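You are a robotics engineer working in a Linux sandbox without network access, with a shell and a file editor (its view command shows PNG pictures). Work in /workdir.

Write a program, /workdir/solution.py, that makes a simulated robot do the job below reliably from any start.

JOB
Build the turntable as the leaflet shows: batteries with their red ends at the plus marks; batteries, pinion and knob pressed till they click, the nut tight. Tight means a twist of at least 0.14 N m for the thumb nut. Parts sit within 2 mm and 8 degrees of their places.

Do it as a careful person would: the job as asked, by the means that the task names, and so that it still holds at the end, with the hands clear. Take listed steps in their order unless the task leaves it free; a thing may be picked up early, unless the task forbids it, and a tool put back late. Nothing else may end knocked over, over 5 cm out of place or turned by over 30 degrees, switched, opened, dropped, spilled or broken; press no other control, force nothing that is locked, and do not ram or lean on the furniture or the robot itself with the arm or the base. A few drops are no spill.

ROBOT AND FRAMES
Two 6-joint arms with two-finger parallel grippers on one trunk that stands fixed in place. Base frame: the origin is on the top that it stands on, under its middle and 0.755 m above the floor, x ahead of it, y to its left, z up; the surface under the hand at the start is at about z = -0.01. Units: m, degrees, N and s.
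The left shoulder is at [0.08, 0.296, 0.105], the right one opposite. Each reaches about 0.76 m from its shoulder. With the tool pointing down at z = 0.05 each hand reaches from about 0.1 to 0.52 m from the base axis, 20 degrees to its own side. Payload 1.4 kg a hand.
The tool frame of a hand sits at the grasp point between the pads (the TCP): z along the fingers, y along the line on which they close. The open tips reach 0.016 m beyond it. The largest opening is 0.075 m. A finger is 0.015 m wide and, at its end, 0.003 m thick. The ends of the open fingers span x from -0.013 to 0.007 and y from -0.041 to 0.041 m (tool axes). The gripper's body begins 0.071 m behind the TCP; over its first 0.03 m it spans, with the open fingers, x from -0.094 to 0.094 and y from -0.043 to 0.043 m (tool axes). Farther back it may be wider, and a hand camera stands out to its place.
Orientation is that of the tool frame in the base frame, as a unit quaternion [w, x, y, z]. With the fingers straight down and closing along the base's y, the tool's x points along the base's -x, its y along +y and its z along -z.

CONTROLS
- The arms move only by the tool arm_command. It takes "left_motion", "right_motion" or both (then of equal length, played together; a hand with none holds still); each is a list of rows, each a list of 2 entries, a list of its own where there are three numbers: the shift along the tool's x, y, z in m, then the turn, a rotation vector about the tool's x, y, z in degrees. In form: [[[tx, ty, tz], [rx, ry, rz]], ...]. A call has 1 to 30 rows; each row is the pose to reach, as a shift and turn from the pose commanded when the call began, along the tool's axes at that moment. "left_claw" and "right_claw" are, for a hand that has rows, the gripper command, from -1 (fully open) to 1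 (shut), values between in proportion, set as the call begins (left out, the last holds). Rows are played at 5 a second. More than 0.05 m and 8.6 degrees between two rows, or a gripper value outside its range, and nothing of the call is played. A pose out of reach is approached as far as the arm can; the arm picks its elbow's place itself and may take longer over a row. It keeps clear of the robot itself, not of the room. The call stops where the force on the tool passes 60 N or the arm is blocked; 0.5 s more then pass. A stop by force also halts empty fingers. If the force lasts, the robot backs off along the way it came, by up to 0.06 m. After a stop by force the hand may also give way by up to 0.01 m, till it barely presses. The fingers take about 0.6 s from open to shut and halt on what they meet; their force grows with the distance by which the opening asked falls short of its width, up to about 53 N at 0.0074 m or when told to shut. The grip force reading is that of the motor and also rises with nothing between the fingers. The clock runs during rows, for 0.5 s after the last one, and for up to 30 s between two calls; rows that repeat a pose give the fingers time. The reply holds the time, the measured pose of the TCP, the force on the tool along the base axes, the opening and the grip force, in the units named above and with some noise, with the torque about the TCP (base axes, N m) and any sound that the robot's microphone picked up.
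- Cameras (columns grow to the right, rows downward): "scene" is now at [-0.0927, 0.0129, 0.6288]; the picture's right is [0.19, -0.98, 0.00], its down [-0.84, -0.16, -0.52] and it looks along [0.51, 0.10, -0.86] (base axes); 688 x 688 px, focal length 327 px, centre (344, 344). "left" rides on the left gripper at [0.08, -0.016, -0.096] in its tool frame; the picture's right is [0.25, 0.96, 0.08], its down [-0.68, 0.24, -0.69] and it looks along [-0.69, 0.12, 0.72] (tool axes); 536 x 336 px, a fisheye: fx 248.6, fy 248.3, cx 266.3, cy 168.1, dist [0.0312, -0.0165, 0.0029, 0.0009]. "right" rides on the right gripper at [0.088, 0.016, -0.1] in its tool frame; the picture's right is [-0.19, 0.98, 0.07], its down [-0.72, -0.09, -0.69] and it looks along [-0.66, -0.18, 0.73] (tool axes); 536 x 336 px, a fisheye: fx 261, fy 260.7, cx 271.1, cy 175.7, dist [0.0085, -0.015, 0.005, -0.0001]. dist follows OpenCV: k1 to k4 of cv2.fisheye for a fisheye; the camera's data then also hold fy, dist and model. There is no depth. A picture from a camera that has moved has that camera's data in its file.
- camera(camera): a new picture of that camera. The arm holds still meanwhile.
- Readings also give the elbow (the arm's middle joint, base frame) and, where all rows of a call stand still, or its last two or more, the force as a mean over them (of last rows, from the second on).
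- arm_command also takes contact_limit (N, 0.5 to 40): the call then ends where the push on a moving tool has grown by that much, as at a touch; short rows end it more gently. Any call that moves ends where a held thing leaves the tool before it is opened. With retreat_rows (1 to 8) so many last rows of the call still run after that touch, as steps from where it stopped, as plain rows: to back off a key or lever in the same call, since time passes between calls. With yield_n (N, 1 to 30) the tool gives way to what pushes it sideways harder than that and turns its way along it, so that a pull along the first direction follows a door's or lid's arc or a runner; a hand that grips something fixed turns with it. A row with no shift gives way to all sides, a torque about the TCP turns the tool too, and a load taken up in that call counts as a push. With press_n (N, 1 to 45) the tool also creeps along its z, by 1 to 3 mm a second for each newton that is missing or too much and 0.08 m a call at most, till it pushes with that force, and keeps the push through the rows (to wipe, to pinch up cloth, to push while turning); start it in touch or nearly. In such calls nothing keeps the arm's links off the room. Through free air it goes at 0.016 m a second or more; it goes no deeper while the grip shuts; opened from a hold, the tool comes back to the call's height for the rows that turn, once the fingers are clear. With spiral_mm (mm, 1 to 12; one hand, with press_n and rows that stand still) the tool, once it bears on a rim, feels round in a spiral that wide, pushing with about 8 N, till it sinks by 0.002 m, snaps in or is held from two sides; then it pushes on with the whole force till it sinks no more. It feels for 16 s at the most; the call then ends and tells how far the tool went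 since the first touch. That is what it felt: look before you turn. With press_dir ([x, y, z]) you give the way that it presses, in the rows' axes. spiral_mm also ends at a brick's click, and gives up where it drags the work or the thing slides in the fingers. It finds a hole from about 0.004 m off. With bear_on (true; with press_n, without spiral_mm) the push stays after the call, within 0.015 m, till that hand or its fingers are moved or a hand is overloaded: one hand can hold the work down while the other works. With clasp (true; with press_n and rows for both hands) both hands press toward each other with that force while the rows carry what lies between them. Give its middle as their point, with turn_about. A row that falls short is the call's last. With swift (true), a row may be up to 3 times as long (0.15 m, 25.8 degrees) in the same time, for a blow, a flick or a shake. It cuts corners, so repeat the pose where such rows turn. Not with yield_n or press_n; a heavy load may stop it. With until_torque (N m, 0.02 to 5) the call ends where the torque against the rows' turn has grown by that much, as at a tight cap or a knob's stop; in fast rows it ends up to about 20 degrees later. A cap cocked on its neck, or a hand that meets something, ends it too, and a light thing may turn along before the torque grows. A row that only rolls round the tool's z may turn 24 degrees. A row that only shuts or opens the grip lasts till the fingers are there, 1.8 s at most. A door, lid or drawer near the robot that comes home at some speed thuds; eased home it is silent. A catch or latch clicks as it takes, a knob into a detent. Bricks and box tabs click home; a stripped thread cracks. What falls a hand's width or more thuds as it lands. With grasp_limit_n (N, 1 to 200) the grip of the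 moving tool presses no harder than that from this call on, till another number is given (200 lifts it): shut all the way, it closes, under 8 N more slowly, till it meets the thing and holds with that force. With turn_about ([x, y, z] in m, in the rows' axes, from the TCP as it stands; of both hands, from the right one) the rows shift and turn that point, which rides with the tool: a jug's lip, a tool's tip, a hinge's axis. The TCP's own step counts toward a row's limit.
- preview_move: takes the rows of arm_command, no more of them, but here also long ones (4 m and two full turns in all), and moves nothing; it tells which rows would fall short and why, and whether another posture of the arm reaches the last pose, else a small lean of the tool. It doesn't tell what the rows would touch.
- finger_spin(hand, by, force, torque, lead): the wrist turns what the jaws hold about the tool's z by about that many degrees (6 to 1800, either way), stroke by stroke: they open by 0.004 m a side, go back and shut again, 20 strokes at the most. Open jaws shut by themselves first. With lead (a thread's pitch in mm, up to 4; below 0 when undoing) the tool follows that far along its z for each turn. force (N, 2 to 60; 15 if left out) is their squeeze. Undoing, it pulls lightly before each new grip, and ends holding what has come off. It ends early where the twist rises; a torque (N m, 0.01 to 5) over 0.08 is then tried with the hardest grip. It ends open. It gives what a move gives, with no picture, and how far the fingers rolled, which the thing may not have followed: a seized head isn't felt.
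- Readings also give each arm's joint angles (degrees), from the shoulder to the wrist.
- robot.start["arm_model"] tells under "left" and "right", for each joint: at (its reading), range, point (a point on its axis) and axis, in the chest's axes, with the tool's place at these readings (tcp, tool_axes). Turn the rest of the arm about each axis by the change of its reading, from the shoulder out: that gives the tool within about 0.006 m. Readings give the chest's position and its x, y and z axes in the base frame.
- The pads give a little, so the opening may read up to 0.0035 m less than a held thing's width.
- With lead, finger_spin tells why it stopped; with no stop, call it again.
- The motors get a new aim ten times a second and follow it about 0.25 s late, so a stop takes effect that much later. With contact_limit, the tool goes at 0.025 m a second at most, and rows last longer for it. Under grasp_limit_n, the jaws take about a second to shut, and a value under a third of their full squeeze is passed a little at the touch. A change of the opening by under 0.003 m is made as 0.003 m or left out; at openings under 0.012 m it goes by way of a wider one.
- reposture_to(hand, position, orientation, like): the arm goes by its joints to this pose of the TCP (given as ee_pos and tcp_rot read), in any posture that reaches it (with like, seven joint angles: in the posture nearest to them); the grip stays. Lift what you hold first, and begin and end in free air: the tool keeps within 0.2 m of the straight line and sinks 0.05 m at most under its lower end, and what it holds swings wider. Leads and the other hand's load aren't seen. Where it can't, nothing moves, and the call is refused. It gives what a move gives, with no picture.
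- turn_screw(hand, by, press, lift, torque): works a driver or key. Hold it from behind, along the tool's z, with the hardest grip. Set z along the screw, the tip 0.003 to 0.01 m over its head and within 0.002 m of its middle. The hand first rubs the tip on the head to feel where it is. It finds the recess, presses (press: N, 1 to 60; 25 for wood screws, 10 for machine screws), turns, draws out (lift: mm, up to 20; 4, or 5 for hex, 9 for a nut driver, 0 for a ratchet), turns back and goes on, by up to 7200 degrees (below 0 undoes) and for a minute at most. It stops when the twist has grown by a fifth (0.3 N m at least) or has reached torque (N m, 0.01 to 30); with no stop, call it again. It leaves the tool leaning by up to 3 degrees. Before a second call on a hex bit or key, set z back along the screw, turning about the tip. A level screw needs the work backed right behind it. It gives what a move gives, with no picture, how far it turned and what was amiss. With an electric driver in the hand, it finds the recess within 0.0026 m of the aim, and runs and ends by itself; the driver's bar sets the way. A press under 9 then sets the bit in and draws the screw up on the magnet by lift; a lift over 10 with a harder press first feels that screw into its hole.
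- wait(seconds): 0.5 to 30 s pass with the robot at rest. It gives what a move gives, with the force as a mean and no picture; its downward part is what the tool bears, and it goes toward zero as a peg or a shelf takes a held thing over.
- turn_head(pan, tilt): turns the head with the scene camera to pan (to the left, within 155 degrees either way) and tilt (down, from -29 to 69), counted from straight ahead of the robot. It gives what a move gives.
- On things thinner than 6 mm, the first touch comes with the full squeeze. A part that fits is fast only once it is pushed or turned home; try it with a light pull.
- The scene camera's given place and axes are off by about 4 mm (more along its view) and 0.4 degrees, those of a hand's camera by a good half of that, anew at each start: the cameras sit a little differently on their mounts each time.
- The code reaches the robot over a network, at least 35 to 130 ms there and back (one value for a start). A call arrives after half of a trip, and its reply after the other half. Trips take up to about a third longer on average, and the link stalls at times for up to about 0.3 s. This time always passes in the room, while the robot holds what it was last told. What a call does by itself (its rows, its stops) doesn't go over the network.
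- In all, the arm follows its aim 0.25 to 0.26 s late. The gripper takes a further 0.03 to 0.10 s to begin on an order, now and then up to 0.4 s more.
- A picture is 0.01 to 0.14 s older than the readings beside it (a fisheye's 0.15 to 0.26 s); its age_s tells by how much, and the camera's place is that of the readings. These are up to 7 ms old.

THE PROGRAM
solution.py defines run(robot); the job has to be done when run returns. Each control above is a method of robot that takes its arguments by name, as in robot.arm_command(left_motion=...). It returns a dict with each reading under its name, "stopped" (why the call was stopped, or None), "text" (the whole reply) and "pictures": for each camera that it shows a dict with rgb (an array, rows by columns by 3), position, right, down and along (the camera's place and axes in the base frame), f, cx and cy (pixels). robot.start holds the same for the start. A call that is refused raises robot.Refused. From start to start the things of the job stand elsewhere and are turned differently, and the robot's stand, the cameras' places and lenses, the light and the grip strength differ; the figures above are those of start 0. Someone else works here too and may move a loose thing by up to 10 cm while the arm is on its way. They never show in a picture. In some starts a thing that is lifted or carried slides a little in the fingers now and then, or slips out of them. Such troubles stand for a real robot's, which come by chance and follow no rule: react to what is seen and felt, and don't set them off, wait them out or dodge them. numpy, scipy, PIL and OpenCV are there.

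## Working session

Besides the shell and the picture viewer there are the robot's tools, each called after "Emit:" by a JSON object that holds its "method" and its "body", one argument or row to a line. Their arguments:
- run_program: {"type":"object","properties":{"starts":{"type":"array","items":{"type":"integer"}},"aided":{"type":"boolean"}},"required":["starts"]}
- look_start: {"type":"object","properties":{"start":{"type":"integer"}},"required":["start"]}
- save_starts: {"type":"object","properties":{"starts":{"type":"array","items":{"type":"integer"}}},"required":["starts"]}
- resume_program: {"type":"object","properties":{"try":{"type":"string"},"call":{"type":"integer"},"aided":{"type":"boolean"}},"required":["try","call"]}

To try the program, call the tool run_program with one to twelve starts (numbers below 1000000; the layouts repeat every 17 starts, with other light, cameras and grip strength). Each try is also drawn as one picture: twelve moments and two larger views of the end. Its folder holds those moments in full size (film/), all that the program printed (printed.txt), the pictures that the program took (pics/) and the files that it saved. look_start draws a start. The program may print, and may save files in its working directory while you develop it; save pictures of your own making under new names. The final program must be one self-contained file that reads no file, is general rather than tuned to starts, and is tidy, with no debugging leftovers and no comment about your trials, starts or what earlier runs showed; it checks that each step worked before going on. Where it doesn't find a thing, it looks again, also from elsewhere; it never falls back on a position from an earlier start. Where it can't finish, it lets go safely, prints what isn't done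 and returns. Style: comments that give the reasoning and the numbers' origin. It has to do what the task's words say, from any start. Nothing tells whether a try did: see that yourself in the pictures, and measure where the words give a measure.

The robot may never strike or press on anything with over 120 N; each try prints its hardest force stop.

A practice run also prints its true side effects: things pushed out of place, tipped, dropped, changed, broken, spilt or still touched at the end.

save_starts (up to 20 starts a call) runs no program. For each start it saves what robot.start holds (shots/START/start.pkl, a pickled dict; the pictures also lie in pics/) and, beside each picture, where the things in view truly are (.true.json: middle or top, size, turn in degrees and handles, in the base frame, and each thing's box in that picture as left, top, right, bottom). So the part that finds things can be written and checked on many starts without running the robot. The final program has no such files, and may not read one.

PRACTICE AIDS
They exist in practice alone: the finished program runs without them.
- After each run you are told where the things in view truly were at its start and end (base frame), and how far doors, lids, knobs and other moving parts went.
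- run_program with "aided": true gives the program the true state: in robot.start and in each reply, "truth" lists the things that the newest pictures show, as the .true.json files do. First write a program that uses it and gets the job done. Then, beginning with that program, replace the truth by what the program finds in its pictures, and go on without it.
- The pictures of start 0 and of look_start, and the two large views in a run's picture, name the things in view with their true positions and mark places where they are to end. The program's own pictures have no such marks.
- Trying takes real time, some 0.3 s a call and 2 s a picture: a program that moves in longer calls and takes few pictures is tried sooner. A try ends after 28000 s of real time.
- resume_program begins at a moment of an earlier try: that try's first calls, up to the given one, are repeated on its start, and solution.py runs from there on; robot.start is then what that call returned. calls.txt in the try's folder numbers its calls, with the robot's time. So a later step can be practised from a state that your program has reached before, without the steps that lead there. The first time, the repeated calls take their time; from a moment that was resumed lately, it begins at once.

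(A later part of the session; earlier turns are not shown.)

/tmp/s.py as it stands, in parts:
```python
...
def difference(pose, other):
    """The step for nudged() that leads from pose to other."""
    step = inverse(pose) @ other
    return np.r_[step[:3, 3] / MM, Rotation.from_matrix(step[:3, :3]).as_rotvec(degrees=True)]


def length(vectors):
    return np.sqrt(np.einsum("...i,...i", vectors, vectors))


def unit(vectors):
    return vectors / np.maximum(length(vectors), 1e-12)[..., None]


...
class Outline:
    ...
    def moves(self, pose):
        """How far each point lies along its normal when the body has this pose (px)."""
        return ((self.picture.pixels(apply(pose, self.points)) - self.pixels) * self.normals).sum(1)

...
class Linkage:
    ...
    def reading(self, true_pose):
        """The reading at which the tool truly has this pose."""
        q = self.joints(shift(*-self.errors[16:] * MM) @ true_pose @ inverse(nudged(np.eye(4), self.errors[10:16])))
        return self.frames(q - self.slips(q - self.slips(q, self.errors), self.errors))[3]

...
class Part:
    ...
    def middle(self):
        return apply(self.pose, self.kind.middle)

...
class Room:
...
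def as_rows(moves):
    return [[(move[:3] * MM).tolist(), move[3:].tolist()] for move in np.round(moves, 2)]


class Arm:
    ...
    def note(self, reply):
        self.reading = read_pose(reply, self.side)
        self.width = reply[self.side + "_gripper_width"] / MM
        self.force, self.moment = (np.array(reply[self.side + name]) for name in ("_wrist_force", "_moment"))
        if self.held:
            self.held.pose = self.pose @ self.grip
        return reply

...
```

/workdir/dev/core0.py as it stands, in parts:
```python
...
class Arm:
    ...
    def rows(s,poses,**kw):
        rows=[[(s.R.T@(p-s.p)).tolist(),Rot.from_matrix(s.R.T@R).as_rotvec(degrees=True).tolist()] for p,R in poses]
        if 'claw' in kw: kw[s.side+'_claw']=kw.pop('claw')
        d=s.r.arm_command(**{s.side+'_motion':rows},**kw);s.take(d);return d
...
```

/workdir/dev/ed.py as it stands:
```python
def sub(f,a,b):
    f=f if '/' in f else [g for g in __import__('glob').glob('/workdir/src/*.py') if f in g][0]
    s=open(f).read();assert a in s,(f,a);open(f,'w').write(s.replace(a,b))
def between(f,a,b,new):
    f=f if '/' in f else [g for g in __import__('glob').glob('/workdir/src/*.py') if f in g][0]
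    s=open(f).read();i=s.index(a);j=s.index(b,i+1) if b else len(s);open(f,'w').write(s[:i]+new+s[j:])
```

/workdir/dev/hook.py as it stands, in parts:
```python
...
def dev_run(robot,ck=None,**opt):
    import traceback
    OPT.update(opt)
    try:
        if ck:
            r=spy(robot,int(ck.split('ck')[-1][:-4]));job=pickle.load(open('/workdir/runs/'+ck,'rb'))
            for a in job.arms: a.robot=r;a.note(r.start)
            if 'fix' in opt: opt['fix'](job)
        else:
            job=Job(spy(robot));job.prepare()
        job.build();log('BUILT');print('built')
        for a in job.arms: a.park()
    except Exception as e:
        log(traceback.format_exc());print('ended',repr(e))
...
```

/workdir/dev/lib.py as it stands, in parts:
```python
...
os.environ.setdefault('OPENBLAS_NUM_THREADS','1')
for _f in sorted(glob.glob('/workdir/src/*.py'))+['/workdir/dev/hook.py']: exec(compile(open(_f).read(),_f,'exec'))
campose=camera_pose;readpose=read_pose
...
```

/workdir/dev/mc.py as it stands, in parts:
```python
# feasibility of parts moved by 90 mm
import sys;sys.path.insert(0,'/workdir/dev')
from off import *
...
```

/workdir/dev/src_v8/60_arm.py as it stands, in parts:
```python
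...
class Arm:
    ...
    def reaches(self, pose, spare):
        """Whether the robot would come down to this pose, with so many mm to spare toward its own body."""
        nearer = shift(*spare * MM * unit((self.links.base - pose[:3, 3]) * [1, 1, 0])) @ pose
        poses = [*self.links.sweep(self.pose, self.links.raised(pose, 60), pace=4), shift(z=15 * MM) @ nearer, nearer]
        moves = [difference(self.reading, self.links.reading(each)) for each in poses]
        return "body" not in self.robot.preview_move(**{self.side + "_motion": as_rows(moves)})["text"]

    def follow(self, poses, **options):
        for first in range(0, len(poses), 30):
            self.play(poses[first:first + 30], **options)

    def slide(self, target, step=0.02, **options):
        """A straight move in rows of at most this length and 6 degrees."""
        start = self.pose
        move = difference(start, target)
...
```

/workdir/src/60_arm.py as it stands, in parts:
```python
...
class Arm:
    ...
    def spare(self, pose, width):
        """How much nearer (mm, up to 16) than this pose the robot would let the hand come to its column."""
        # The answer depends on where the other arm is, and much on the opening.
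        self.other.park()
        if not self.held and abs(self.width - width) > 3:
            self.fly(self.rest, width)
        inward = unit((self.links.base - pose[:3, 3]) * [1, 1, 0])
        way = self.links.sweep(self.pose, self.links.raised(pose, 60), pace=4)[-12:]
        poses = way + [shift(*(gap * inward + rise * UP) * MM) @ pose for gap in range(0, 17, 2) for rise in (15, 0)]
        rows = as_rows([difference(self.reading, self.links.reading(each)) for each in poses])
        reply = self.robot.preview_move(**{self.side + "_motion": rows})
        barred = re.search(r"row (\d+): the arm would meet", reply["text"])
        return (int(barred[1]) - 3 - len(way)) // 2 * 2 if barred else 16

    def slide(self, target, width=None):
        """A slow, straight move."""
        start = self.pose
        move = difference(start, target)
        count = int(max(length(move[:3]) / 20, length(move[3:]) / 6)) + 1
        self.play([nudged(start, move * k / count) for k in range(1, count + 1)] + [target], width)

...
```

```bash
cd /workdir && grep -h "preview" runs/04[5-9]*/log.txt runs/05*/log.txt | sed 's/.*(row [0-9]*: \([a-z0-9, ]*\).*/\1/;s/.*preview //' | sort | uniq -c; grep "preview" runs/04[5-9]*/log.txt runs/05*/log.txt | grep -v "would meet\|every row" | cut -c1-260
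```

```text
   8390 every row is in reach
     31 joint 4 at its end 
      9 joint 4, 6 at its end 
    220 joint 6 at its end 
      3 the arm can
   1678 the arm would meet the other arm
   1309 the arm would meet the robot
runs/047_start45/log.txt:  #559 preview left hand would fall short: row 6, 7, 8 (row 6: joint 6 at its end (1 is at the shoulder); short by 0.01 m and 118.0 degrees; another posture of the arm reaches the last pose)
runs/047_start45/log.txt:  #560 preview left hand would fall short: row 6, 7, 8 (row 6: joint 6 at its end (1 is at the shoulder); short by 0.01 m and 118.0 degrees; another posture of the arm reaches the last pose)
runs/047_start45/log.txt:  #567 preview left hand would fall short: row 6, 7, 8 (row 6: joint 4 at its end (1 is at the shoulder); short by 0.026 m and 285.0 degrees; another posture of the arm reaches the last pose)
runs/047_start45/log.txt:  #568 preview left hand would fall short: row 6, 7, 8 (row 6: joint 4 at its end (1 is at the shoulder); short by 0.026 m and 285.0 degrees; another posture of the arm reaches the last pose)
runs/047_start45/log.txt:  #569 preview left hand would fall short: row 6, 7, 8 (row 6: joint 6 at its end (1 is at the shoulder); short by 0.009 m and 116.0 degrees; another posture of the arm reaches the last pose)
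runs/047_start45/log.txt:  #570 preview left hand would fall short: row 6, 7, 8 (row 6: joint 6 at its end (1 is at the shoulder); short by 0.009 m and 116.0 degrees; another posture of the arm reaches the last pose)
runs/047_start46/log.txt:  #207 preview left hand would fall short: row 6, 7, 8, 9 (row 6: joint 6 at its end (1 is at the shoulder); short by 0.019 m and 144.0 degrees; another posture of the arm reaches the last pose)
runs/047_start46/log.txt:  #208 preview left hand would fall short: row 6, 7, 8, 9 (row 6: joint 6 at its end (1 is at the shoulder); short by 0.019 m and 144.0 degrees; another posture of the arm reaches the last pose)
runs/047_start46/log.txt:  #209 preview left hand would fall short: row 7, 8, 9 (row 7: joint 4 at its end (1 is at the shoulder); short by 0.055 m and 268.0 degrees; another posture of the arm reaches the last pose)
runs/047_start46/log.txt:  #210 preview left hand would fall short: row 7, 8, 9 (row 7: joint 4 at its end (1 is at the shoulder); short by 0.055 m and 268.0 degrees; another posture of the arm reaches the last pose)
runs/047_start46/log.txt:  #275 preview left hand would fall short: row 6, 7, 8, 9 (row 6: joint 6 at its end (1 is at the shoulder); short by 0.019 m and 144.0 degrees; another posture of the arm reaches the last pose)
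runs/047_start46/log.txt:  #276 preview left hand would fall short: row 6, 7, 8, 9 (row 6: joint 6 at its end (1 is at the shoulder); short by 0.019 m and 144.0 degrees; another posture of the arm reaches the last pose)
runs/047_start46/log.txt:  #277 preview left hand would fall short: row 7, 8, 9 (row 7: joint 4 at its end (1 is at the shoulder); short by 0.058 m and 287.0 degrees; another posture of the arm reaches the last pose)
runs/047_start46/log.txt:  #278 preview left hand would fall short: row 7, 8, 9 (row 7: joint 4 at its end (1 is at the shoulder); short by 0.058 m and 287.0 degrees; another posture of the arm reaches the last pose)
runs/047_start46/log.txt:  #331 preview left hand would fall short: row 6, 7, 8, 9 (row 6: joint 6 at its end (1 is at the shoulder); short by 0.019 m and 144.0 degrees; another posture of the arm reaches the last pose)
runs/047_start46/log.txt:  #332 preview left hand would fall short: row 6, 7, 8, 9 (row 6: joint 6 at its end (1 is at the shoulder); short by 0.019 m and 144.0 degrees; another posture of the arm reaches the last pose)
runs/047_start46/log.txt:  #333 preview left hand would fall short: row 7, 8, 9 (row 7: joint 4 at its end (1 is at the shoulder); short by 0.058 m and 287.0 degrees; another posture of the arm reaches the last pose)
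runs/047_start46/log.txt:  #334 preview left hand would fall short: row 7, 8, 9 (row 7: joint 4 at its end (1 is at the shoulder); short by 0.058 m and 287.0 degrees; another posture of the arm reaches the last pose)
runs/047_start46/log.txt:  #335 preview left hand would fall short: row 7, 8, 9 (row 7: joint 4 at its end (1 is at the shoulder); short by 0.058 m and 287.0 degrees; another posture of the arm reaches the last pose)
runs/047_start46/log.txt:  #336 preview left hand would fall short: row 7, 8, 9 (row 7: joint 4 at its end (1 is at the shoulder); short by 0.058 m and 287.0 degrees; another posture of the arm reaches the last pose)
runs/047_start46/log.txt:  #337 preview left hand would fall short: row 6, 7, 8, 9 (row 6: joint 6 at its end (1 is at the shoulder); short by 0.019 m and 144.0 degrees; another posture of the arm reaches the last pose)
runs/047_start46/log.txt:  #338 preview left hand would fall short: row 6, 7, 8, 9 (row 6: joint 6 at its end (1 is at the shoulder); short by 0.019 m and 144.0 degrees; another posture of the arm reaches the last pose)
runs/047_start46/log.txt:  #372 preview left hand would fall short: row 6, 7, 8 (row 6: joint 6 at its end (1 is at the shoulder); short by 0.008 m and 103.0 degrees; another posture of the arm reaches the last pose)
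runs/047_start46/log.txt:  #373 preview left hand would fall short: row 6, 7, 8 (row 6: joint 6 at its end (1 is at the shoulder); short by 0.008 m and 103.0 degrees; another posture of the arm reaches the last pose)
runs/047_start46/log.txt:  #385 preview left hand would fall short: row 6, 7, 8 (row 6: joint 6 at its end (1 is at the shoulder); short by 0.016 m and 106.0 degrees; another posture of the arm reaches the last pose)
runs/047_start46/log.txt:  #386 preview left hand would fall short: row 6, 7, 8 (row 6: joint 6 at its end (1 is at the shoulder); short by 0.016 m and 106.0 degrees; another posture of the arm reaches the last pose)
runs/047_start46/log.txt:  #430 preview right hand would fall short: row 6, 7, 8 (row 6: joint 6 at its end (1 is at the shoulder); short by 0.013 m and 102.0 degrees; no clear posture reaches the last pose from here; it does with the tool turned by [-14.0, -1
runs/047_start46/log.txt:  #431 preview right hand would fall short: row 6, 7, 8 (row 6: joint 6 at its end (1 is at the shoulder); short by 0.013 m and 102.0 degrees; no clear posture reaches the last pose from here; it does with the tool turned by [-14.0, -1
runs/047_start46/log.txt:  #436 preview left hand would fall short: row 6, 7, 8, 9 (row 6: joint 6 at its end (1 is at the shoulder); short by 0.03 m and 181.0 degrees; another posture of the arm reaches the last pose)
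runs/047_start46/log.txt:  #437 preview left hand would fall short: row 6, 7, 8, 9 (row 6: joint 6 at its end (1 is at the shoulder); short by 0.03 m and 181.0 degrees; another posture of the arm reaches the last pose)
runs/047_start46/log.txt:  #438 preview left hand would fall short: row 6, 7, 8, 9 (row 6: joint 6 at its end (1 is at the shoulder); short by 0.03 m and 183.0 degrees; another posture of the arm reaches the last pose)
runs/047_start46/log.txt:  #439 preview left hand would fall short: row 6, 7, 8, 9 (row 6: joint 6 at its end (1 is at the shoulder); short by 0.03 m and 183.0 degrees; another posture of the arm reaches the last pose)
runs/047_start46/log.txt:  #440 preview left hand would fall short: row 6 (row 6: joint 6 at its end (1 is at the shoulder); short by 0.038 m and 198.0 degrees; another posture of the arm reaches the last pose)
runs/047_start46/log.txt:  #441 preview left hand would fall short: row 6 (row 6: joint 6 at its end (1 is at the shoulder); short by 0.038 m and 198.0 degrees; another posture of the arm reaches the last pose)
runs/047_start46/log.txt:  #444 preview left hand would fall short: row 6 (row 6: joint 6 at its end (1 is at the shoulder); short by 0.031 m and 188.0 degrees; another posture of the arm reaches the last pose)
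runs/047_start46/log.txt:  #445 preview left hand would fall short: row 6 (row 6: joint 6 at its end (1 is at the shoulder); short by 0.031 m and 188.0 degrees; another posture of the arm reaches the last pose)
runs/047_start46/log.txt:  #466 preview left hand would fall short: row 6, 7, 8 (row 6: joint 6 at its end (1 is at the shoulder); short by 0.009 m and 174.0 degrees; another posture of the arm reaches the last pose)
runs/047_start46/log.txt:  #467 preview left hand would fall short: row 6, 7, 8 (row 6: joint 6 at its end (1 is at the shoulder); short by 0.009 m and 174.0 degrees; another posture of the arm reaches the last pose)
runs/047_start46/log.txt:  #474 preview left hand would fall short: row 6, 7, 8, 9 (row 6: joint 6 at its end (1 is at the shoulder); short by 0.03 m and 181.0 degrees; another posture of the arm reaches the last pose)
runs/047_start46/log.txt:  #475 preview left hand would fall short: row 6, 7, 8, 9 (row 6: joint 6 at its end (1 is at the shoulder); short by 0.03 m and 181.0 degrees; another posture of the arm reaches the last pose)
runs/047_start46/log.txt:  #476 preview left hand would fall short: row 6, 7, 8, 9 (row 6: joint 6 at its end (1 is at the shoulder); short by 0.03 m and 183.0 degrees; another posture of the arm reaches the last pose)
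runs/047_start46/log.txt:  #477 preview left hand would fall short: row 6, 7, 8, 9 (row 6: joint 6 at its end (1 is at the shoulder); short by 0.03 m and 183.0 degrees; another posture of the arm reaches the last pose)
runs/047_start46/log.txt:  #480 preview left hand would fall short: row 6 (row 6: joint 6 at its end (1 is at the shoulder); short by 0.031 m and 188.0 degrees; another posture of the arm reaches the last pose)
runs/047_start46/log.txt:  #481 preview left hand would fall short: row 6 (row 6: joint 6 at its end (1 is at the shoulder); short by 0.031 m and 188.0 degrees; another posture of the arm reaches the last pose)
runs/047_start46/log.txt:  #482 preview left hand would fall short: row 6 (row 6: joint 6 at its end (1 is at the shoulder); short by 0.031 m and 190.0 degrees; another posture of the arm reaches the last pose)
runs/047_start46/log.txt:  #483 preview left hand would fall short: row 6 (row 6: joint 6 at its end (1 is at the shoulder); short by 0.031 m and 190.0 degrees; another posture of the arm reaches the last pose)
runs/047_start46/log.txt:  #484 preview left hand would fall short: row 7, 8, 9, 10, 11 (row 7: joint 6 at its end (1 is at the shoulder); short by 0.029 m and 175.0 degrees; another posture of the arm reaches the last pose)
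runs/047_start46/log.txt:  #485 preview left hand would fall short: row 7, 8, 9, 10, 11 (row 7: joint 6 at its end (1 is at the shoulder); short by 0.029 m and 175.0 degrees; another posture of the arm reaches the last pose)
runs/047_start46/log.txt:  #488 preview left hand would fall short: row 7, 8, 9, 10, 11 (row 7: joint 6 at its end (1 is at the shoulder); short by 0.024 m and 164.0 degrees; another posture of the arm reaches the last pose)
runs/047_start46/log.txt:  #489 preview left hand would fall short: row 7, 8, 9, 10, 11 (row 7: joint 6 at its end (1 is at the shoulder); short by 0.024 m and 164.0 degrees; another posture of the arm reaches the last pose)
runs/047_start46/log.txt:  #490 preview left hand would fall short: row 7, 8, 9, 10, 11 (row 7: joint 6 at its end (1 is at the shoulder); short by 0.023 m and 166.0 degrees; another posture of the arm reaches the last pose)
runs/047_start46/log.txt:  #491 preview left hand would fall short: row 7, 8, 9, 10, 11 (row 7: joint 6 at its end (1 is at the shoulder); short by 0.023 m and 166.0 degrees; another posture of the arm reaches the last pose)
runs/047_start46/log.txt:  #492 preview left hand would fall short: row 6 (row 6: joint 6 at its end (1 is at the shoulder); short by 0.038 m and 198.0 degrees; another posture of the arm reaches the last pose)
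runs/047_start46/log.txt:  #493 preview left hand would fall short: row 6 (row 6: joint 6 at its end (1 is at the shoulder); short by 0.038 m and 198.0 degrees; another posture of the arm reaches the last pose)
runs/047_start46/log.txt:  #507 preview right hand would fall short: row 6, 7, 8 (row 6: joint 6 at its end (1 is at the shoulder); short by 0.013 m and 101.0 degrees; no clear posture reaches the last pose from here; it does with the tool turned by [-14.0, -1
runs/047_start46/log.txt:  #508 preview right hand would fall short: row 6, 7, 8 (row 6: joint 6 at its end (1 is at the shoulder); short by 0.013 m and 101.0 degrees; no clear posture reaches the last pose from here; it does with the tool turned by [-14.0, -1
runs/047_start46/log.txt:  #1110 preview right hand would fall short: row 6, 7, 8 (row 6: joint 6 at its end (1 is at the shoulder); short by 0.03 m and 123.0 degrees; another posture of the arm reaches the last pose)
runs/047_start46/log.txt:  #1111 preview right hand would fall short: row 6, 7, 8 (row 6: joint 6 at its end (1 is at the shoulder); short by 0.03 m and 123.0 degrees; another posture of the arm reaches the last pose)
runs/047_start46/log.txt:  #1114 preview right hand would fall short: row 6, 7, 8 (row 6: joint 6 at its end (1 is at the shoulder); short by 0.032 m and 125.0 degrees; another posture of the arm reaches the last pose)
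runs/047_start46/log.txt:  #1115 preview right hand would fall short: row 6, 7, 8 (row 6: joint 6 at its end (1 is at the shoulder); short by 0.032 m and 125.0 degrees; another posture of the arm reaches the last pose)
runs/047_start46/log.txt:  #1241 preview right hand would fall short: row 6, 7, 8 (row 6: joint 4 at its end (1 is at the shoulder); short by 0.081 m and 209.0 degrees; another posture of the arm reaches the last pose)
runs/047_start46/log.txt:  #1242 preview right hand would fall short: row 6, 7, 8 (row 6: joint 4 at its end (1 is at the shoulder); short by 0.081 m and 209.0 degrees; another posture of the arm reaches the last pose)
runs/047_start46/log.txt:  #1620 preview right hand would fall short: row 6, 7, 8 (row 6: joint 6 at its end (1 is at the shoulder); short by 0.03 m and 123.0 degrees; another posture of the arm reaches the last pose)
runs/047_start46/log.txt:  #1621 preview right hand would fall short: row 6, 7, 8 (row 6: joint 6 at its end (1 is at the shoulder); short by 0.03 m and 123.0 degrees; another posture of the arm reaches the last pose)
runs/047_start46/log.txt:  #1624 preview right hand would fall short: row 6, 7, 8 (row 6: joint 6 at its end (1 is at the shoulder); short by 0.032 m and 125.0 degrees; another posture of the arm reaches the last pose)
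runs/047_start46/log.txt:  #1625 preview right hand would fall short: row 6, 7, 8 (row 6: joint 6 at its end (1 is at the shoulder); short by 0.032 m and 125.0 degrees; another posture of the arm reaches the last pose)
runs/047_start46/log.txt:  #2118 preview right hand would fall short: row 6, 7, 8 (row 6: joint 6 at its end (1 is at the shoulder); short by 0.03 m and 123.0 degrees; another posture of the arm reaches the last pose)
runs/047_start46/log.txt:  #2119 preview right hand would fall short: row 6, 7, 8 (row 6: joint 6 at its end (1 is at the shoulder); short by 0.03 m and 123.0 degrees; another posture of the arm reaches the last pose)
< truncated lines 76-208 >
... at its end (1 is at the shoulder); short by 0.031 m and 121.0 degrees; another posture of the arm reaches the last pose)
runs/047_start58/log.txt:  #1726 preview right hand would fall short: row 6, 7, 8 (row 6: joint 6 at its end (1 is at the shoulder); short by 0.031 m and 121.0 degrees; another posture of the arm reaches the last pose)
runs/047_start58/log.txt:  #1729 preview right hand would fall short: row 6, 7, 8 (row 6: joint 6 at its end (1 is at the shoulder); short by 0.032 m and 124.0 degrees; another posture of the arm reaches the last pose)
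runs/047_start58/log.txt:  #1730 preview right hand would fall short: row 6, 7, 8 (row 6: joint 6 at its end (1 is at the shoulder); short by 0.032 m and 124.0 degrees; another posture of the arm reaches the last pose)
runs/047_start58/log.txt:  #1935 preview right hand would fall short: row 6, 7, 8 (row 6: joint 6 at its end (1 is at the shoulder); short by 0.023 m and 115.0 degrees; another posture of the arm reaches the last pose)
runs/047_start58/log.txt:  #1936 preview right hand would fall short: row 6, 7, 8 (row 6: joint 6 at its end (1 is at the shoulder); short by 0.023 m and 115.0 degrees; another posture of the arm reaches the last pose)
runs/047_start58/log.txt:  #1991 preview left hand would fall short: row 6, 7, 8 (row 6: joint 6 at its end (1 is at the shoulder); short by 0.006 m and 100.0 degrees; another posture of the arm reaches the last pose)
runs/047_start58/log.txt:  #1992 preview left hand would fall short: row 6, 7, 8 (row 6: joint 6 at its end (1 is at the shoulder); short by 0.006 m and 100.0 degrees; another posture of the arm reaches the last pose)
runs/047_start58/log.txt:  #1993 preview right hand would fall short: row 6, 7, 8 (row 6: joint 6 at its end (1 is at the shoulder); short by 0.024 m and 114.0 degrees; another posture of the arm reaches the last pose)
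runs/047_start58/log.txt:  #1994 preview right hand would fall short: row 6, 7, 8 (row 6: joint 6 at its end (1 is at the shoulder); short by 0.024 m and 114.0 degrees; another posture of the arm reaches the last pose)
runs/047_start58/log.txt:  #1995 preview right hand would fall short: row 6, 7, 8 (row 6: joint 6 at its end (1 is at the shoulder); short by 0.029 m and 117.0 degrees; another posture of the arm reaches the last pose)
runs/047_start58/log.txt:  #1996 preview right hand would fall short: row 6, 7, 8 (row 6: joint 6 at its end (1 is at the shoulder); short by 0.029 m and 117.0 degrees; another posture of the arm reaches the last pose)
runs/047_start58/log.txt:  #1997 preview right hand would fall short: row 6, 7, 8 (row 6: joint 6 at its end (1 is at the shoulder); short by 0.025 m and 119.0 degrees; another posture of the arm reaches the last pose)
runs/047_start58/log.txt:  #1998 preview right hand would fall short: row 6, 7, 8 (row 6: joint 6 at its end (1 is at the shoulder); short by 0.025 m and 119.0 degrees; another posture of the arm reaches the last pose)
runs/047_start58/log.txt:  #1999 preview right hand would fall short: row 6, 7, 8 (row 6: joint 6 at its end (1 is at the shoulder); short by 0.025 m and 119.0 degrees; another posture of the arm reaches the last pose)
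runs/047_start58/log.txt:  #2000 preview right hand would fall short: row 6, 7, 8 (row 6: joint 6 at its end (1 is at the shoulder); short by 0.025 m and 119.0 degrees; another posture of the arm reaches the last pose)
runs/047_start58/log.txt:  #2001 preview right hand would fall short: row 6, 7, 8 (row 6: joint 6 at its end (1 is at the shoulder); short by 0.024 m and 116.0 degrees; another posture of the arm reaches the last pose)
runs/047_start58/log.txt:  #2002 preview right hand would fall short: row 6, 7, 8 (row 6: joint 6 at its end (1 is at the shoulder); short by 0.024 m and 116.0 degrees; another posture of the arm reaches the last pose)
runs/047_start58/log.txt:  #2015 preview right hand would fall short: row 6, 7, 8 (row 6: joint 6 at its end (1 is at the shoulder); short by 0.03 m and 122.0 degrees; another posture of the arm reaches the last pose)
runs/047_start58/log.txt:  #2016 preview right hand would fall short: row 6, 7, 8 (row 6: joint 6 at its end (1 is at the shoulder); short by 0.03 m and 122.0 degrees; another posture of the arm reaches the last pose)
runs/047_start58/log.txt:  #2017 preview right hand would fall short: row 6, 7, 8 (row 6: joint 6 at its end (1 is at the shoulder); short by 0.03 m and 121.0 degrees; another posture of the arm reaches the last pose)
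runs/047_start58/log.txt:  #2018 preview right hand would fall short: row 6, 7, 8 (row 6: joint 6 at its end (1 is at the shoulder); short by 0.03 m and 121.0 degrees; another posture of the arm reaches the last pose)
runs/047_start58/log.txt:  #2019 preview right hand would fall short: row 6, 7, 8 (row 6: joint 6 at its end (1 is at the shoulder); short by 0.029 m and 119.0 degrees; another posture of the arm reaches the last pose)
runs/047_start58/log.txt:  #2020 preview right hand would fall short: row 6, 7, 8 (row 6: joint 6 at its end (1 is at the shoulder); short by 0.029 m and 119.0 degrees; another posture of the arm reaches the last pose)
runs/047_start58/log.txt:  #2021 preview right hand would fall short: row 6, 7, 8 (row 6: joint 6 at its end (1 is at the shoulder); short by 0.031 m and 124.0 degrees; another posture of the arm reaches the last pose)
runs/047_start58/log.txt:  #2022 preview right hand would fall short: row 6, 7, 8 (row 6: joint 6 at its end (1 is at the shoulder); short by 0.031 m and 124.0 degrees; another posture of the arm reaches the last pose)
runs/047_start58/log.txt:  #2023 preview right hand would fall short: row 6, 7, 8 (row 6: joint 6 at its end (1 is at the shoulder); short by 0.031 m and 123.0 degrees; another posture of the arm reaches the last pose)
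runs/047_start58/log.txt:  #2024 preview right hand would fall short: row 6, 7, 8 (row 6: joint 6 at its end (1 is at the shoulder); short by 0.031 m and 123.0 degrees; another posture of the arm reaches the last pose)
runs/047_start58/log.txt:  #2025 preview right hand would fall short: row 6, 7, 8 (row 6: joint 6 at its end (1 is at the shoulder); short by 0.032 m and 120.0 degrees; another posture of the arm reaches the last pose)
runs/047_start58/log.txt:  #2026 preview right hand would fall short: row 6, 7, 8 (row 6: joint 6 at its end (1 is at the shoulder); short by 0.032 m and 120.0 degrees; another posture of the arm reaches the last pose)
runs/047_start77/log.txt:  #184 preview right hand would fall short: row 6, 7, 8 (row 6: joint 6 at its end (1 is at the shoulder); short by 0.026 m and 119.0 degrees; another posture of the arm reaches the last pose)
runs/047_start77/log.txt:  #185 preview right hand would fall short: row 6, 7, 8 (row 6: joint 6 at its end (1 is at the shoulder); short by 0.026 m and 119.0 degrees; another posture of the arm reaches the last pose)
runs/050_start62/log.txt:  #311 preview left hand would fall short: row 7, 8, 9, 10, 11, 12, 13, 14, 15, 16, 17, 18, 19, 20, 21, 22, 23, 24, 25 (row 7: joint 4 at its end (1 is at the shoulder); short by 0.13 m and 297.0 degrees; another posture of the arm rea
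runs/050_start62/log.txt:  #312 preview left hand would fall short: row 7, 8, 9, 10, 11, 12, 13, 14, 15, 16, 17, 18, 19, 20, 21, 22, 23, 24, 25, 26 (row 7: joint 4 at its end (1 is at the shoulder); short by 0.097 m and 255.0 degrees; another posture of the ar
runs/050_start63/log.txt:  #584 preview left hand would fall short: row 6, 7, 8, 9, 10, 11, 12, 13, 14, 15, 16, 17, 18, 19, 20, 21, 22, 23, 24 (row 6: joint 6 at its end (1 is at the shoulder); short by 0.019 m and 128.0 degrees; no clear posture reaches the l
runs/050_start63/log.txt:  #596 preview left hand would fall short: row 7, 8, 9, 10, 11, 12, 13, 14, 15, 16, 17, 18, 19, 20, 21, 22, 23, 24, 25 (row 7: joint 6 at its end (1 is at the shoulder); short by 0.014 m and 112.0 degrees; no clear posture reaches the 
runs/050_start74/log.txt:  #535 preview left hand would fall short: row 7, 8, 9, 10, 11, 12, 13, 14, 15, 16, 17, 18, 19, 20, 21, 22, 23, 24, 25 (row 7: joint 6 at its end (1 is at the shoulder); short by 0.013 m and 94.0 degrees; no clear posture reaches the l
runs/050_start75/log.txt:  #514 preview left hand would fall short: row 6, 7, 8, 9, 10, 11, 12, 13, 14, 15, 16, 17, 18, 19, 20, 21, 22, 23, 24 (row 6: joint 6 at its end (1 is at the shoulder); short by 0.013 m and 150.0 degrees; another posture of the arm rea
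runs/050_start75/log.txt:  #925 preview left hand would fall short: row 2, 3, 4, 5, 6, 7, 8, 9, 10, 11, 12, 13, 14, 15, 16, 17, 18, 19, 20, 21 (row 2: joint 4 at its end (1 is at the shoulder); short by 0.023 m and 7.0 degrees; no clear posture reaches the las
runs/050_start75/log.txt:  #945 preview left hand would fall short: row 2, 3, 4, 5, 6, 7, 8, 9, 10, 11, 12, 13, 14, 15, 16, 17, 18, 19, 20, 21 (row 2: joint 4 at its end (1 is at the shoulder); short by 0.043 m and 13.0 degrees; no clear posture reaches the la
runs/050_start75/log.txt:  #960 preview left hand would fall short: row 2, 3, 4, 5, 6, 7, 8, 9, 10, 11, 12, 13, 14, 15, 16, 17, 18, 19, 20, 21 (row 2: joint 4 at its end (1 is at the shoulder); short by 0.006 m and 2.0 degrees; no clear posture reaches the las
runs/050_start75/log.txt:  #972 preview left hand would fall short: row 2, 3, 4, 5, 6, 7, 8, 9, 10, 11, 12, 13, 14, 15, 16, 17, 18, 19, 20, 21 (row 2: joint 4 at its end (1 is at the shoulder); short by 0.034 m and 11.0 degrees; no clear posture reaches the la
runs/050_start75/log.txt:  #996 preview left hand would fall short: row 2, 3, 4, 5, 6, 7, 8, 9, 10, 11, 12, 13, 14, 15, 16, 17, 18, 19, 20, 21 (row 2: joint 4 at its end (1 is at the shoulder); short by 0.034 m and 11.0 degrees; no clear posture reaches the la
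runs/050_start75/log.txt:  #1011 preview left hand would fall short: row 3, 4, 5, 6, 7, 8, 9, 10, 11, 12, 13, 14, 15, 16, 17, 18, 19, 20, 21 (row 3: joint 4 at its end (1 is at the shoulder); short by 0.017 m and 13.0 degrees; no clear posture reaches the last
runs/051_start199/log.txt:  #627 preview left hand would fall short: row 6, 7, 8, 9, 10, 11, 12, 13, 14, 15, 16, 17, 18, 19, 20, 21, 22, 23, 24, 25 (row 6: joint 6 at its end (1 is at the shoulder); short by 0.016 m and 119.0 degrees; no clear posture reaches 
runs/051_start25/log.txt:  #353 preview left hand would fall short: row 7, 8, 9, 10, 11, 12, 13, 14, 15, 16, 17, 18, 19, 20, 21, 22, 23, 24, 25 (row 7: joint 4 at its end (1 is at the shoulder); short by 0.126 m and 303.0 degrees; another posture of the arm re
runs/051_start79/log.txt:  #303 preview left hand would fall short: row 7, 8, 9, 10, 11, 12, 13, 14, 15, 16, 17, 18, 19, 20, 21, 22, 23, 24, 25 (row 7: joint 4 at its end (1 is at the shoulder); short by 0.129 m and 294.0 degrees; another posture of the arm re
runs/051_start79/log.txt:  #305 preview left hand would fall short: row 7, 8, 9, 10, 11, 12, 13, 14, 15, 16, 17, 18, 19, 20, 21, 22, 23, 24, 25, 26 (row 7: joint 4 at its end (1 is at the shoulder); short by 0.1 m and 263.0 degrees; another posture of the arm 
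runs/052_start50/log.txt:  #283 preview left hand would fall short: row 8 (row 8: the arm can't take that pose from this posture; short by 0.131 m and 331.0 degrees; another posture of the arm reaches the last pose)
runs/052_start67/log.txt:  #290 preview left hand would fall short: row 8 (row 8: the arm can't take that pose from this posture; short by 0.131 m and 329.0 degrees; another posture of the arm reaches the last pose)
runs/052_start84/log.txt:  #261 preview left hand would fall short: row 8 (row 8: the arm can't take that pose from this posture; short by 0.13 m and 327.0 degrees; another posture of the arm reaches the last pose)
runs/053_start211/log.txt:  #269 preview left hand would fall short: row 7 (row 7: joint 4 at its end (1 is at the shoulder); short by 0.111 m and 314.0 degrees; another posture of the arm reaches the last pose)
runs/053_start211/log.txt:  #779 preview left hand would fall short: row 6, 7, 8, 9, 10, 11, 12, 13, 14, 15, 16, 17, 18, 19, 20, 21, 22, 23, 24 (row 6: joint 4, 6 at its end (1 is at the shoulder); short by 0.01 m and 106.0 degrees; no clear posture reaches th
runs/053_start211/log.txt:  #820 preview left hand would fall short: row 6, 7, 8, 9, 10, 11, 12, 13, 14, 15, 16, 17, 18, 19, 20, 21, 22, 23, 24 (row 6: joint 4, 6 at its end (1 is at the shoulder); short by 0.011 m and 103.0 degrees; no clear posture reaches t
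runs/053_start211/log.txt:  #837 preview left hand would fall short: row 5, 6, 7, 8, 9, 10, 11, 12, 13, 14, 15, 16, 17, 18, 19, 20, 21, 22, 23, 24, 25 (row 5: joint 4 at its end (1 is at the shoulder); short by 0.015 m and 19.0 degrees; no clear posture reache
runs/053_start211/log.txt:  #849 preview left hand would fall short: row 6, 7, 8, 9, 10, 11, 12, 13, 14, 15, 16, 17, 18, 19, 20, 21, 22, 23, 24 (row 6: joint 4, 6 at its end (1 is at the shoulder); short by 0.01 m and 102.0 degrees; no clear posture reaches th
runs/053_start211/log.txt:  #891 preview left hand would fall short: row 6, 7, 8, 9, 10, 11, 12, 13, 14, 15, 16, 17, 18, 19, 20, 21, 22, 23, 24 (row 6: joint 4, 6 at its end (1 is at the shoulder); short by 0.011 m and 105.0 degrees; no clear posture reaches t
runs/053_start211/log.txt:  #935 preview left hand would fall short: row 6, 7, 8, 9, 10, 11, 12, 13, 14, 15, 16, 17, 18, 19, 20, 21, 22, 23, 24 (row 6: joint 4, 6 at its end (1 is at the shoulder); short by 0.01 m and 103.0 degrees; no clear posture reaches th
runs/053_start211/log.txt:  #978 preview left hand would fall short: row 6, 7, 8, 9, 10, 11, 12, 13, 14, 15, 16, 17, 18, 19, 20, 21, 22, 23, 24 (row 6: joint 4, 6 at its end (1 is at the shoulder); short by 0.01 m and 101.0 degrees; no clear posture reaches th
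runs/053_start211/log.txt:  #989 preview left hand would fall short: row 5, 6, 7, 8, 9, 10, 11, 12, 13, 14, 15, 16, 17, 18, 19, 20, 21, 22, 23, 24, 25 (row 5: joint 4 at its end (1 is at the shoulder); short by 0.015 m and 19.0 degrees; no clear posture reache
runs/053_start211/log.txt:  #1017 preview left hand would fall short: row 6, 7, 8, 9, 10, 11, 12, 13, 14, 15, 16, 17, 18, 19, 20, 21, 22, 23, 24, 25 (row 6: joint 4 at its end (1 is at the shoulder); short by 0.021 m and 29.0 degrees; no clear posture reaches 
runs/053_start211/log.txt:  #1031 preview left hand would fall short: row 6, 7, 8, 9, 10, 11, 12, 13, 14, 15, 16, 17, 18, 19, 20, 21, 22, 23, 24 (row 6: joint 4, 6 at its end (1 is at the shoulder); short by 0.011 m and 106.0 degrees; no clear posture reaches 
runs/053_start212/log.txt:  #710 preview left hand would fall short: row 7, 8, 9, 10, 11, 12, 13, 14, 15, 16, 17, 18, 19, 20, 21, 22, 23, 24, 25 (row 7: joint 6 at its end (1 is at the shoulder); short by 0.012 m and 90.0 degrees; another posture of the arm re
```

```bash
cd /workdir && cat dev/stub; cat > /tmp/e4.py <<'E'
import sys;sys.path.insert(0,'/workdir/dev')
from ed import *
between('60_',"        rows = as_rows([difference(self.reading, self.links.reading(each))","    def slide",'''        moves = [difference(self.reading, self.links.reading(each)) for each in poses]
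        for last, move in zip(moves, moves[1:]):
            # Beyond half a turn the rows have to count on, or they would go back the long way round.
            if last[3:] @ move[3:] < -90 ** 2:
                move[3:] -= 360 * unit(move[3:])
        text = self.robot.preview_move(**{self.side + "_motion": as_rows(moves)})["text"]
        barred = [int(row) - len(way) for rows in re.findall(r"short: row ([\\d, ]+)", text) for row in rows.split(",")]
        return min(((row - 3) // 2 * 2 for row in barred if row >= 0), default=16)

''')
sub('/workdir/dev/hook.py',"a.robot=r;a.note(r.start)","a.robot=r;a.note(r.start);a.aim=a.reading")
E
python /tmp/e4.py; cat >> dev/hook.py <<'E'
def only(*wanted):
    """fix for a first checkpoint used from the true start: build only the parts nearest to these (name, x, y)"""
    def fix(job):
        room=job.room;parts=[min((p for p in room.parts if n in p.kind.name),key=lambda p:length(p.middle[:2]*1e3-(x,y))) for n,x,y in wanted]
        seats=[]
        for p in parts: seats.append([s for s in job.seats if s.kind is p.kind and s not in seats][0])
        job.seats=seats;Room.loose=lambda s,kind:[p for p in s.parts if p.kind is kind and p.seat is None and (p in parts or p not in first)];first=list(room.parts)
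    return fix
E
W=200 dev/tr 053_start211 1 6 3; W=200 dev/tr 053_start211 2 14 3
```

```text
#!/bin/bash
# stub "args for dev_run"
printf "import sys;sys.path.insert(0,'/workdir/dev');import lib\ndef run(robot): lib.dev_run(robot,$1)\n" > /workdir/solution.py
 #133 t280.9 l 30 [-525.5 -426.5 -111.4] {'claw': 0.25} -> [372.1 18.3 103.2] F [-3.9, 4.6, -2.7] w 28.3 0.0 
 #134 t282.2 l 4 [-34.9 68.7 65.2] {'claw': 0.25} -> [455.5 -14.5 55.5] F [-4.3, 5.1, -1.7] w 28.3 0.1 
loose battery [1.46 -1.13 0.91] [-0.92 -0.21 -0.05] 0.92 80 mark 0.78
 #136 t283.6 l 3 [1. 42.2 17.1] -> [501.1 -10.7 58.4] F [-2.1, 0.7, 0.9] w 28.3 0.0 
loose battery [-1.78 0.37 -0.4 ] [0.01 -0.12 0.33] 0.88 82 mark 0.7
cramp 0.2 inf 1.7
TROUBLE the battery leaves the hand less room than it seemed
 #138 t285.3 l 4 [-1.3 16.4 -35.9] -> [504.2 -13. 87.7] F [5.9, -6.0, 2.3] w 28.3 0.1 
CHECKPOINT battery 138 t 285.3 cpu 105 10:53:48
plan battery [496.85 -19.3 9.45] 1 inf []
CHECKPOINT blue gear 475 t 692.3 cpu 141 11:04:18
plan blue gear [228.23 358.95 9.54] 1 2.3 [[228.0, 359.0, 3.0], (0, 0.0, 11.0), [313.0, 239.0, 30.0]]
first grasp 0.1 z [0. 0. -1.] y [-0.98 0.2 -0. ] 30
 #476 t697.6 l 18 [123.9 42.6 5.2] {'claw': 0.2} -> [204.5 351.8 88. ] F [0.6, -0.5, 0.2] w 29.8 0.0 
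loose blue gear [-1.05 0.69 -0.02] [-0.08 0.23 0.01] 0.81 94 mark 0.72
 #478 t698.8 l 2 [-5.9 -25.2 21.6] -> [230. 352.9 68.5] F [-1.3, 0.5, 0.0] w 29.8 0.0 
loose blue gear [0.69 -1.24 0.2 ] [-0.39 -0.13 -0.07] 0.84 108 mark 0.77
cramp 0.0 0.0 0.7
 #480 t700.1 l 3 [1.8 -1.1 28.8] -> [229.6 348.7 39. ] F [-0.1, 1.6, 1.6] w 29.8 0.1 
 #481 t701.1 l 2 [-0.8 -0.5 9.1] -> [230. 348.8 29. ] F [-0.3, 0.7, 0.2] w 29.8 0.2 
 #482 t702.1 l 2 [-0.1 -0. 3.1] -> [229.2 347.6 24.8] F [0.8, 0.2, 0.6] w 29.8 0.1 
at grasp [1.28 0.75 1. -0.07 0.35 -0.07] 0.0
 #484 t704.0 l 5 [0. 0. 0.] {'claw': 1.0} -> [229.2 347.1 24.7] F [0.0, 1.6, 0.8] w 0.0 41.7 
 #485 t705.2 l 2 [0. 0. 0.] {'claw': 0.2} -> [228.9 347. 24.1] F [0.7, 0.4, 1.1] w 30.0 0.1 
TROUBLE the blue gear isn't where it was
 #486 t706.6 l 4 [3. 0. -39.8] -> [228.1 346.7 62.6] F [0.1, -0.5, -1.9] w 30.0 0.0 
 #487 t711.4 l 17 [-2.8 3.8 -62.8] {'claw': -1.0} -> [228.8 356.6 127.1] F [1.8, 0.1, 0.1] w 74.7 0.0 
 #489 t717.2 l 23 [-47.9 41. -4.6] {'claw': -1.0} -> [287.7 375.5 128. ] F [0.2, 0.8, 0.3] w 74.7 0.1 
```

```bash
cd /workdir && dev/stub "'053_start211/ck132.pkl',fix=lib.only(('post',149,238)),troubles=4"; cat solution.py
```

```text
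import sys;sys.path.insert(0,'/workdir/dev');import lib
def run(robot): lib.dev_run(robot,'053_start211/ck132.pkl',fix=lib.only(('post',149,238)),troubles=4)
```

Emit:
{"method": "run_program", "body": {
  "starts": [211],
  "aided": true
}}

```text
start 211: the program ran to its end; ended at 216 s after 310 calls; force stops 0; side effects: none; picture: runs/054_start211/film.png
truly, at the start (base frame, m): motor middle [0.215, -0.216, 0.018], turned 179.0 degrees; blue gear middle [0.228, 0.357, 0.009], turned -160.0 degrees; yellow gear middle [0.181, 0.617, 0.009], turned -111.0 degrees; red gear middle [0.218, 0.444, 0.01], turned 118.0 degrees; ball post middle [0.17, 0.446, 0.025], turned -171.0 degrees; ball post middle [0.149, 0.238, 0.025], turned 152.0 degrees; ball post middle [0.172, 0.485, 0.025], turned -135.0 degrees; ball post middle [0.121, 0.629, 0.025], turned -87.0 degrees; platter middle [0.413, -0.301, 0.013], turned 82.0 degrees; pinion middle [0.267, -0.24, 0.008], turned -110.0 degrees; battery middle [0.495, -0.018, 0.009], turned 96.0 degrees; battery middle [0.205, -0.27, 0.009], turned -140.0 degrees; battery middle [0.449, -0.143, 0.009], turned 174.0 degrees; thumb nut middle [0.372, 0.066, 0.0], turned -132.0 degrees; speed knob middle [0.212, -0.317, 0.01], turned -34.0 degrees; turntable leaflet middle [0.358, 0.538, 0.134], turned -84.0 degrees
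truly, at the end (base frame, m): motor middle [0.215, -0.216, 0.018], turned 179.0 degrees; blue gear middle [0.228, 0.357, 0.009], turned -160.0 degrees; yellow gear middle [0.181, 0.617, 0.009], turned -111.0 degrees; red gear middle [0.218, 0.444, 0.01], turned 118.0 degrees; ball post middle [0.17, 0.446, 0.025], turned -171.0 degrees; ball post middle [0.329, 0.276, 0.031], turned 174.0 degrees; ball post middle [0.172, 0.485, 0.025], turned -135.0 degrees; ball post middle [0.121, 0.629, 0.025], turned -87.0 degrees; platter middle [0.413, -0.301, 0.013], turned 82.0 degrees; pinion middle [0.267, -0.24, 0.008], turned -110.0 degrees; battery middle [0.495, -0.018, 0.009], turned 96.0 degrees; battery middle [0.205, -0.27, 0.009], turned -140.0 degrees; battery middle [0.449, -0.143, 0.009], turned 174.0 degrees; thumb nut middle [0.372, 0.066, 0.0], turned -132.0 degrees; speed knob middle [0.212, -0.317, 0.01], turned -34.0 degrees; turntable leaflet middle [0.358, 0.538, 0.134], turned -84.0 degrees
Trying again, as the hand has met something.
built
```

```bash
cd /workdir && grep -h "preview" runs/054*/log.txt | sed 's/.*(row [0-9]*: \([a-z0-9, ]*\).* and \([0-9]*\)\.0 degrees.*/\1 \2/;s/.*preview //' | cut -c1-80 | sort | uniq -c; grep -v "preview\|camera\|l 2 .*claw.*\[21[0-9]" runs/054*/log.txt | cut -c1-190 | head -70
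```

```text
      5 every row is in reach
      2 joint 4 at its end  11
      1 joint 4 at its end  4
      1 joint 4 at its end  8
    115 the arm would meet the robot 0
      5 the arm would meet the robot 1
      3 the arm would meet the robot 10
      2 the arm would meet the robot 11
      1 the arm would meet the robot 13
      3 the arm would meet the robot 14
      2 the arm would meet the robot 15
      1 the arm would meet the robot 17
      1 the arm would meet the robot 19
      3 the arm would meet the robot 2
      1 the arm would meet the robot 22
      5 the arm would meet the robot 3
      1 the arm would meet the robot 33
      2 the arm would meet the robot 4
      2 the arm would meet the robot 5
      3 the arm would meet the robot 6
      3 the arm would meet the robot 7
      4 the arm would meet the robot 8
      1 the arm would meet the robot 9
CHECKPOINT ball post 132 t 0 cpu 1 11:26:59
way 1 6
  #133 t3.0 r 6 [139.9 -17.2 -27.4]  -> [ 258.9 -312.5  152.1] F [1.9, 0.8, 1.3] w 75.0 0.1  
way 1 6
  #134 t5.0 l 6 [ -32.2 -118.4  -11.1] {'claw': 0.2} -> [219.5 421.  150.3] F [-2.0, -1.7, -2.0] w 30.4 0.1  
plan ball post [149.45 238.1   22.7 ] 1 inf []
way 1 2
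way 1 2
way 1 2
way 1 2
way 1 2
way 1 2
way 1 2
way 1 2
way 1 2
way 1 2
way 1 2
way 1 2
way 1 2
way 1 2
way 1 2
way 1 2
way 1 2
way 1 2
way 1 2
way 1 2
way 1 2
way 1 2
way 1 2
way 1 2
way 1 2
way 1 2
way 1 2
way 1 2
way 1 2
way 1 2
way 1 2
way 1 2
way 1 2
way 1 2
way 1 2
way 1 2
way 1 2
way 1 2
way 1 2
way 1 2
way 1 2
way 1 2
way 1 2
way 1 2
way 1 2
way 1 2
way 1 2
way 1 2
way 1 2
way 1 2
way 1 2
way 1 2
way 1 2
way 1 2
way 1 2
way 1 2
plan ball post [149.45 238.1   22.7 ] 1.3 12.4 [[149.0, 238.0, 1.0], (0, 12.0, 30.0), [329.0, 277.0, 7.0]]
first grasp 8.1 z [ 0.12  0.17 -0.98] y [ 0.83 -0.56 -0.  ] 26
way 1 23
  #276 t92.7 l 23 [ 140.6 -142.7   65.7] {'claw': 0.31} -> [194.3 216.2 100.7] F [0.5, 0.7, 0.1] w 26.4 0.1  
loose ball post [-2.42 -0.12  1.02] [-0.3   1.48 -0.01] 0.87 60 mark 0.77
way 1 3
  #278 t94.2 l 3 [ -6.  -43.3  22.8]  -> [158.6 240.3  80.1] F [1.6, 0.0, 0.0] w 26.4 0.0  
loose ball post [ 0.19 -0.3  -0.28] [-0.13 -0.28  0.01] 0.92 72 mark 0.85
```

```bash
cd /workdir && dev/lg 054_start211 279 300 170 | grep -v preview
```

```text
loose ball post [0.19 -0.3 -0.28] [-0.13 -0.28 0.01] 0.92 72 mark 0.85
cramp 5.7 3.2 2.0
 #280 t95.6 l 3 [-4.2 -5.4 21.9] -> [150.5 245.1 59.8] F [0.5, -0.8, 1.2] w 26.4 0.1 
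 #281 t96.7 l 2 [0.5 2.1 1.2] -> [151.3 244.3 57.7] F [0.0, -1.0, 0.7] w 26.4 0.1 
 #282 t97.6 l 2 [1. 0.8 -0.7] -> [152. 244.6 58.1] F [0.0, -0.3, 0.2] w 26.4 0.0 
 #283 t98.7 l 2 [-2. -0.6 13.5] -> [152.7 244.2 54.6] F [-3.8, -3.3, 12.0] w 26.2 0.0 
TROUBLE the hand has met something
 #284 t100.0 l 4 [6.7 2. -39.6] -> [154.3 243.9 82.8] F [0.0, 0.0, -1.2] w 26.4 0.2 
CHECKPOINT ball post 284 t 100.0 cpu 22 11:28:31
 #285 t106.6 l 23 [188. -58.2 -28.4] {'claw': 0.2} -> [217.4 417.5 150.8] F [-0.8, -1.8, -1.1] w 30.4 0.1 
```

```bash
cd /workdir && dev/fat "troubles=8"; cp -r src dev/src_v11
```

```text
(no output)
```

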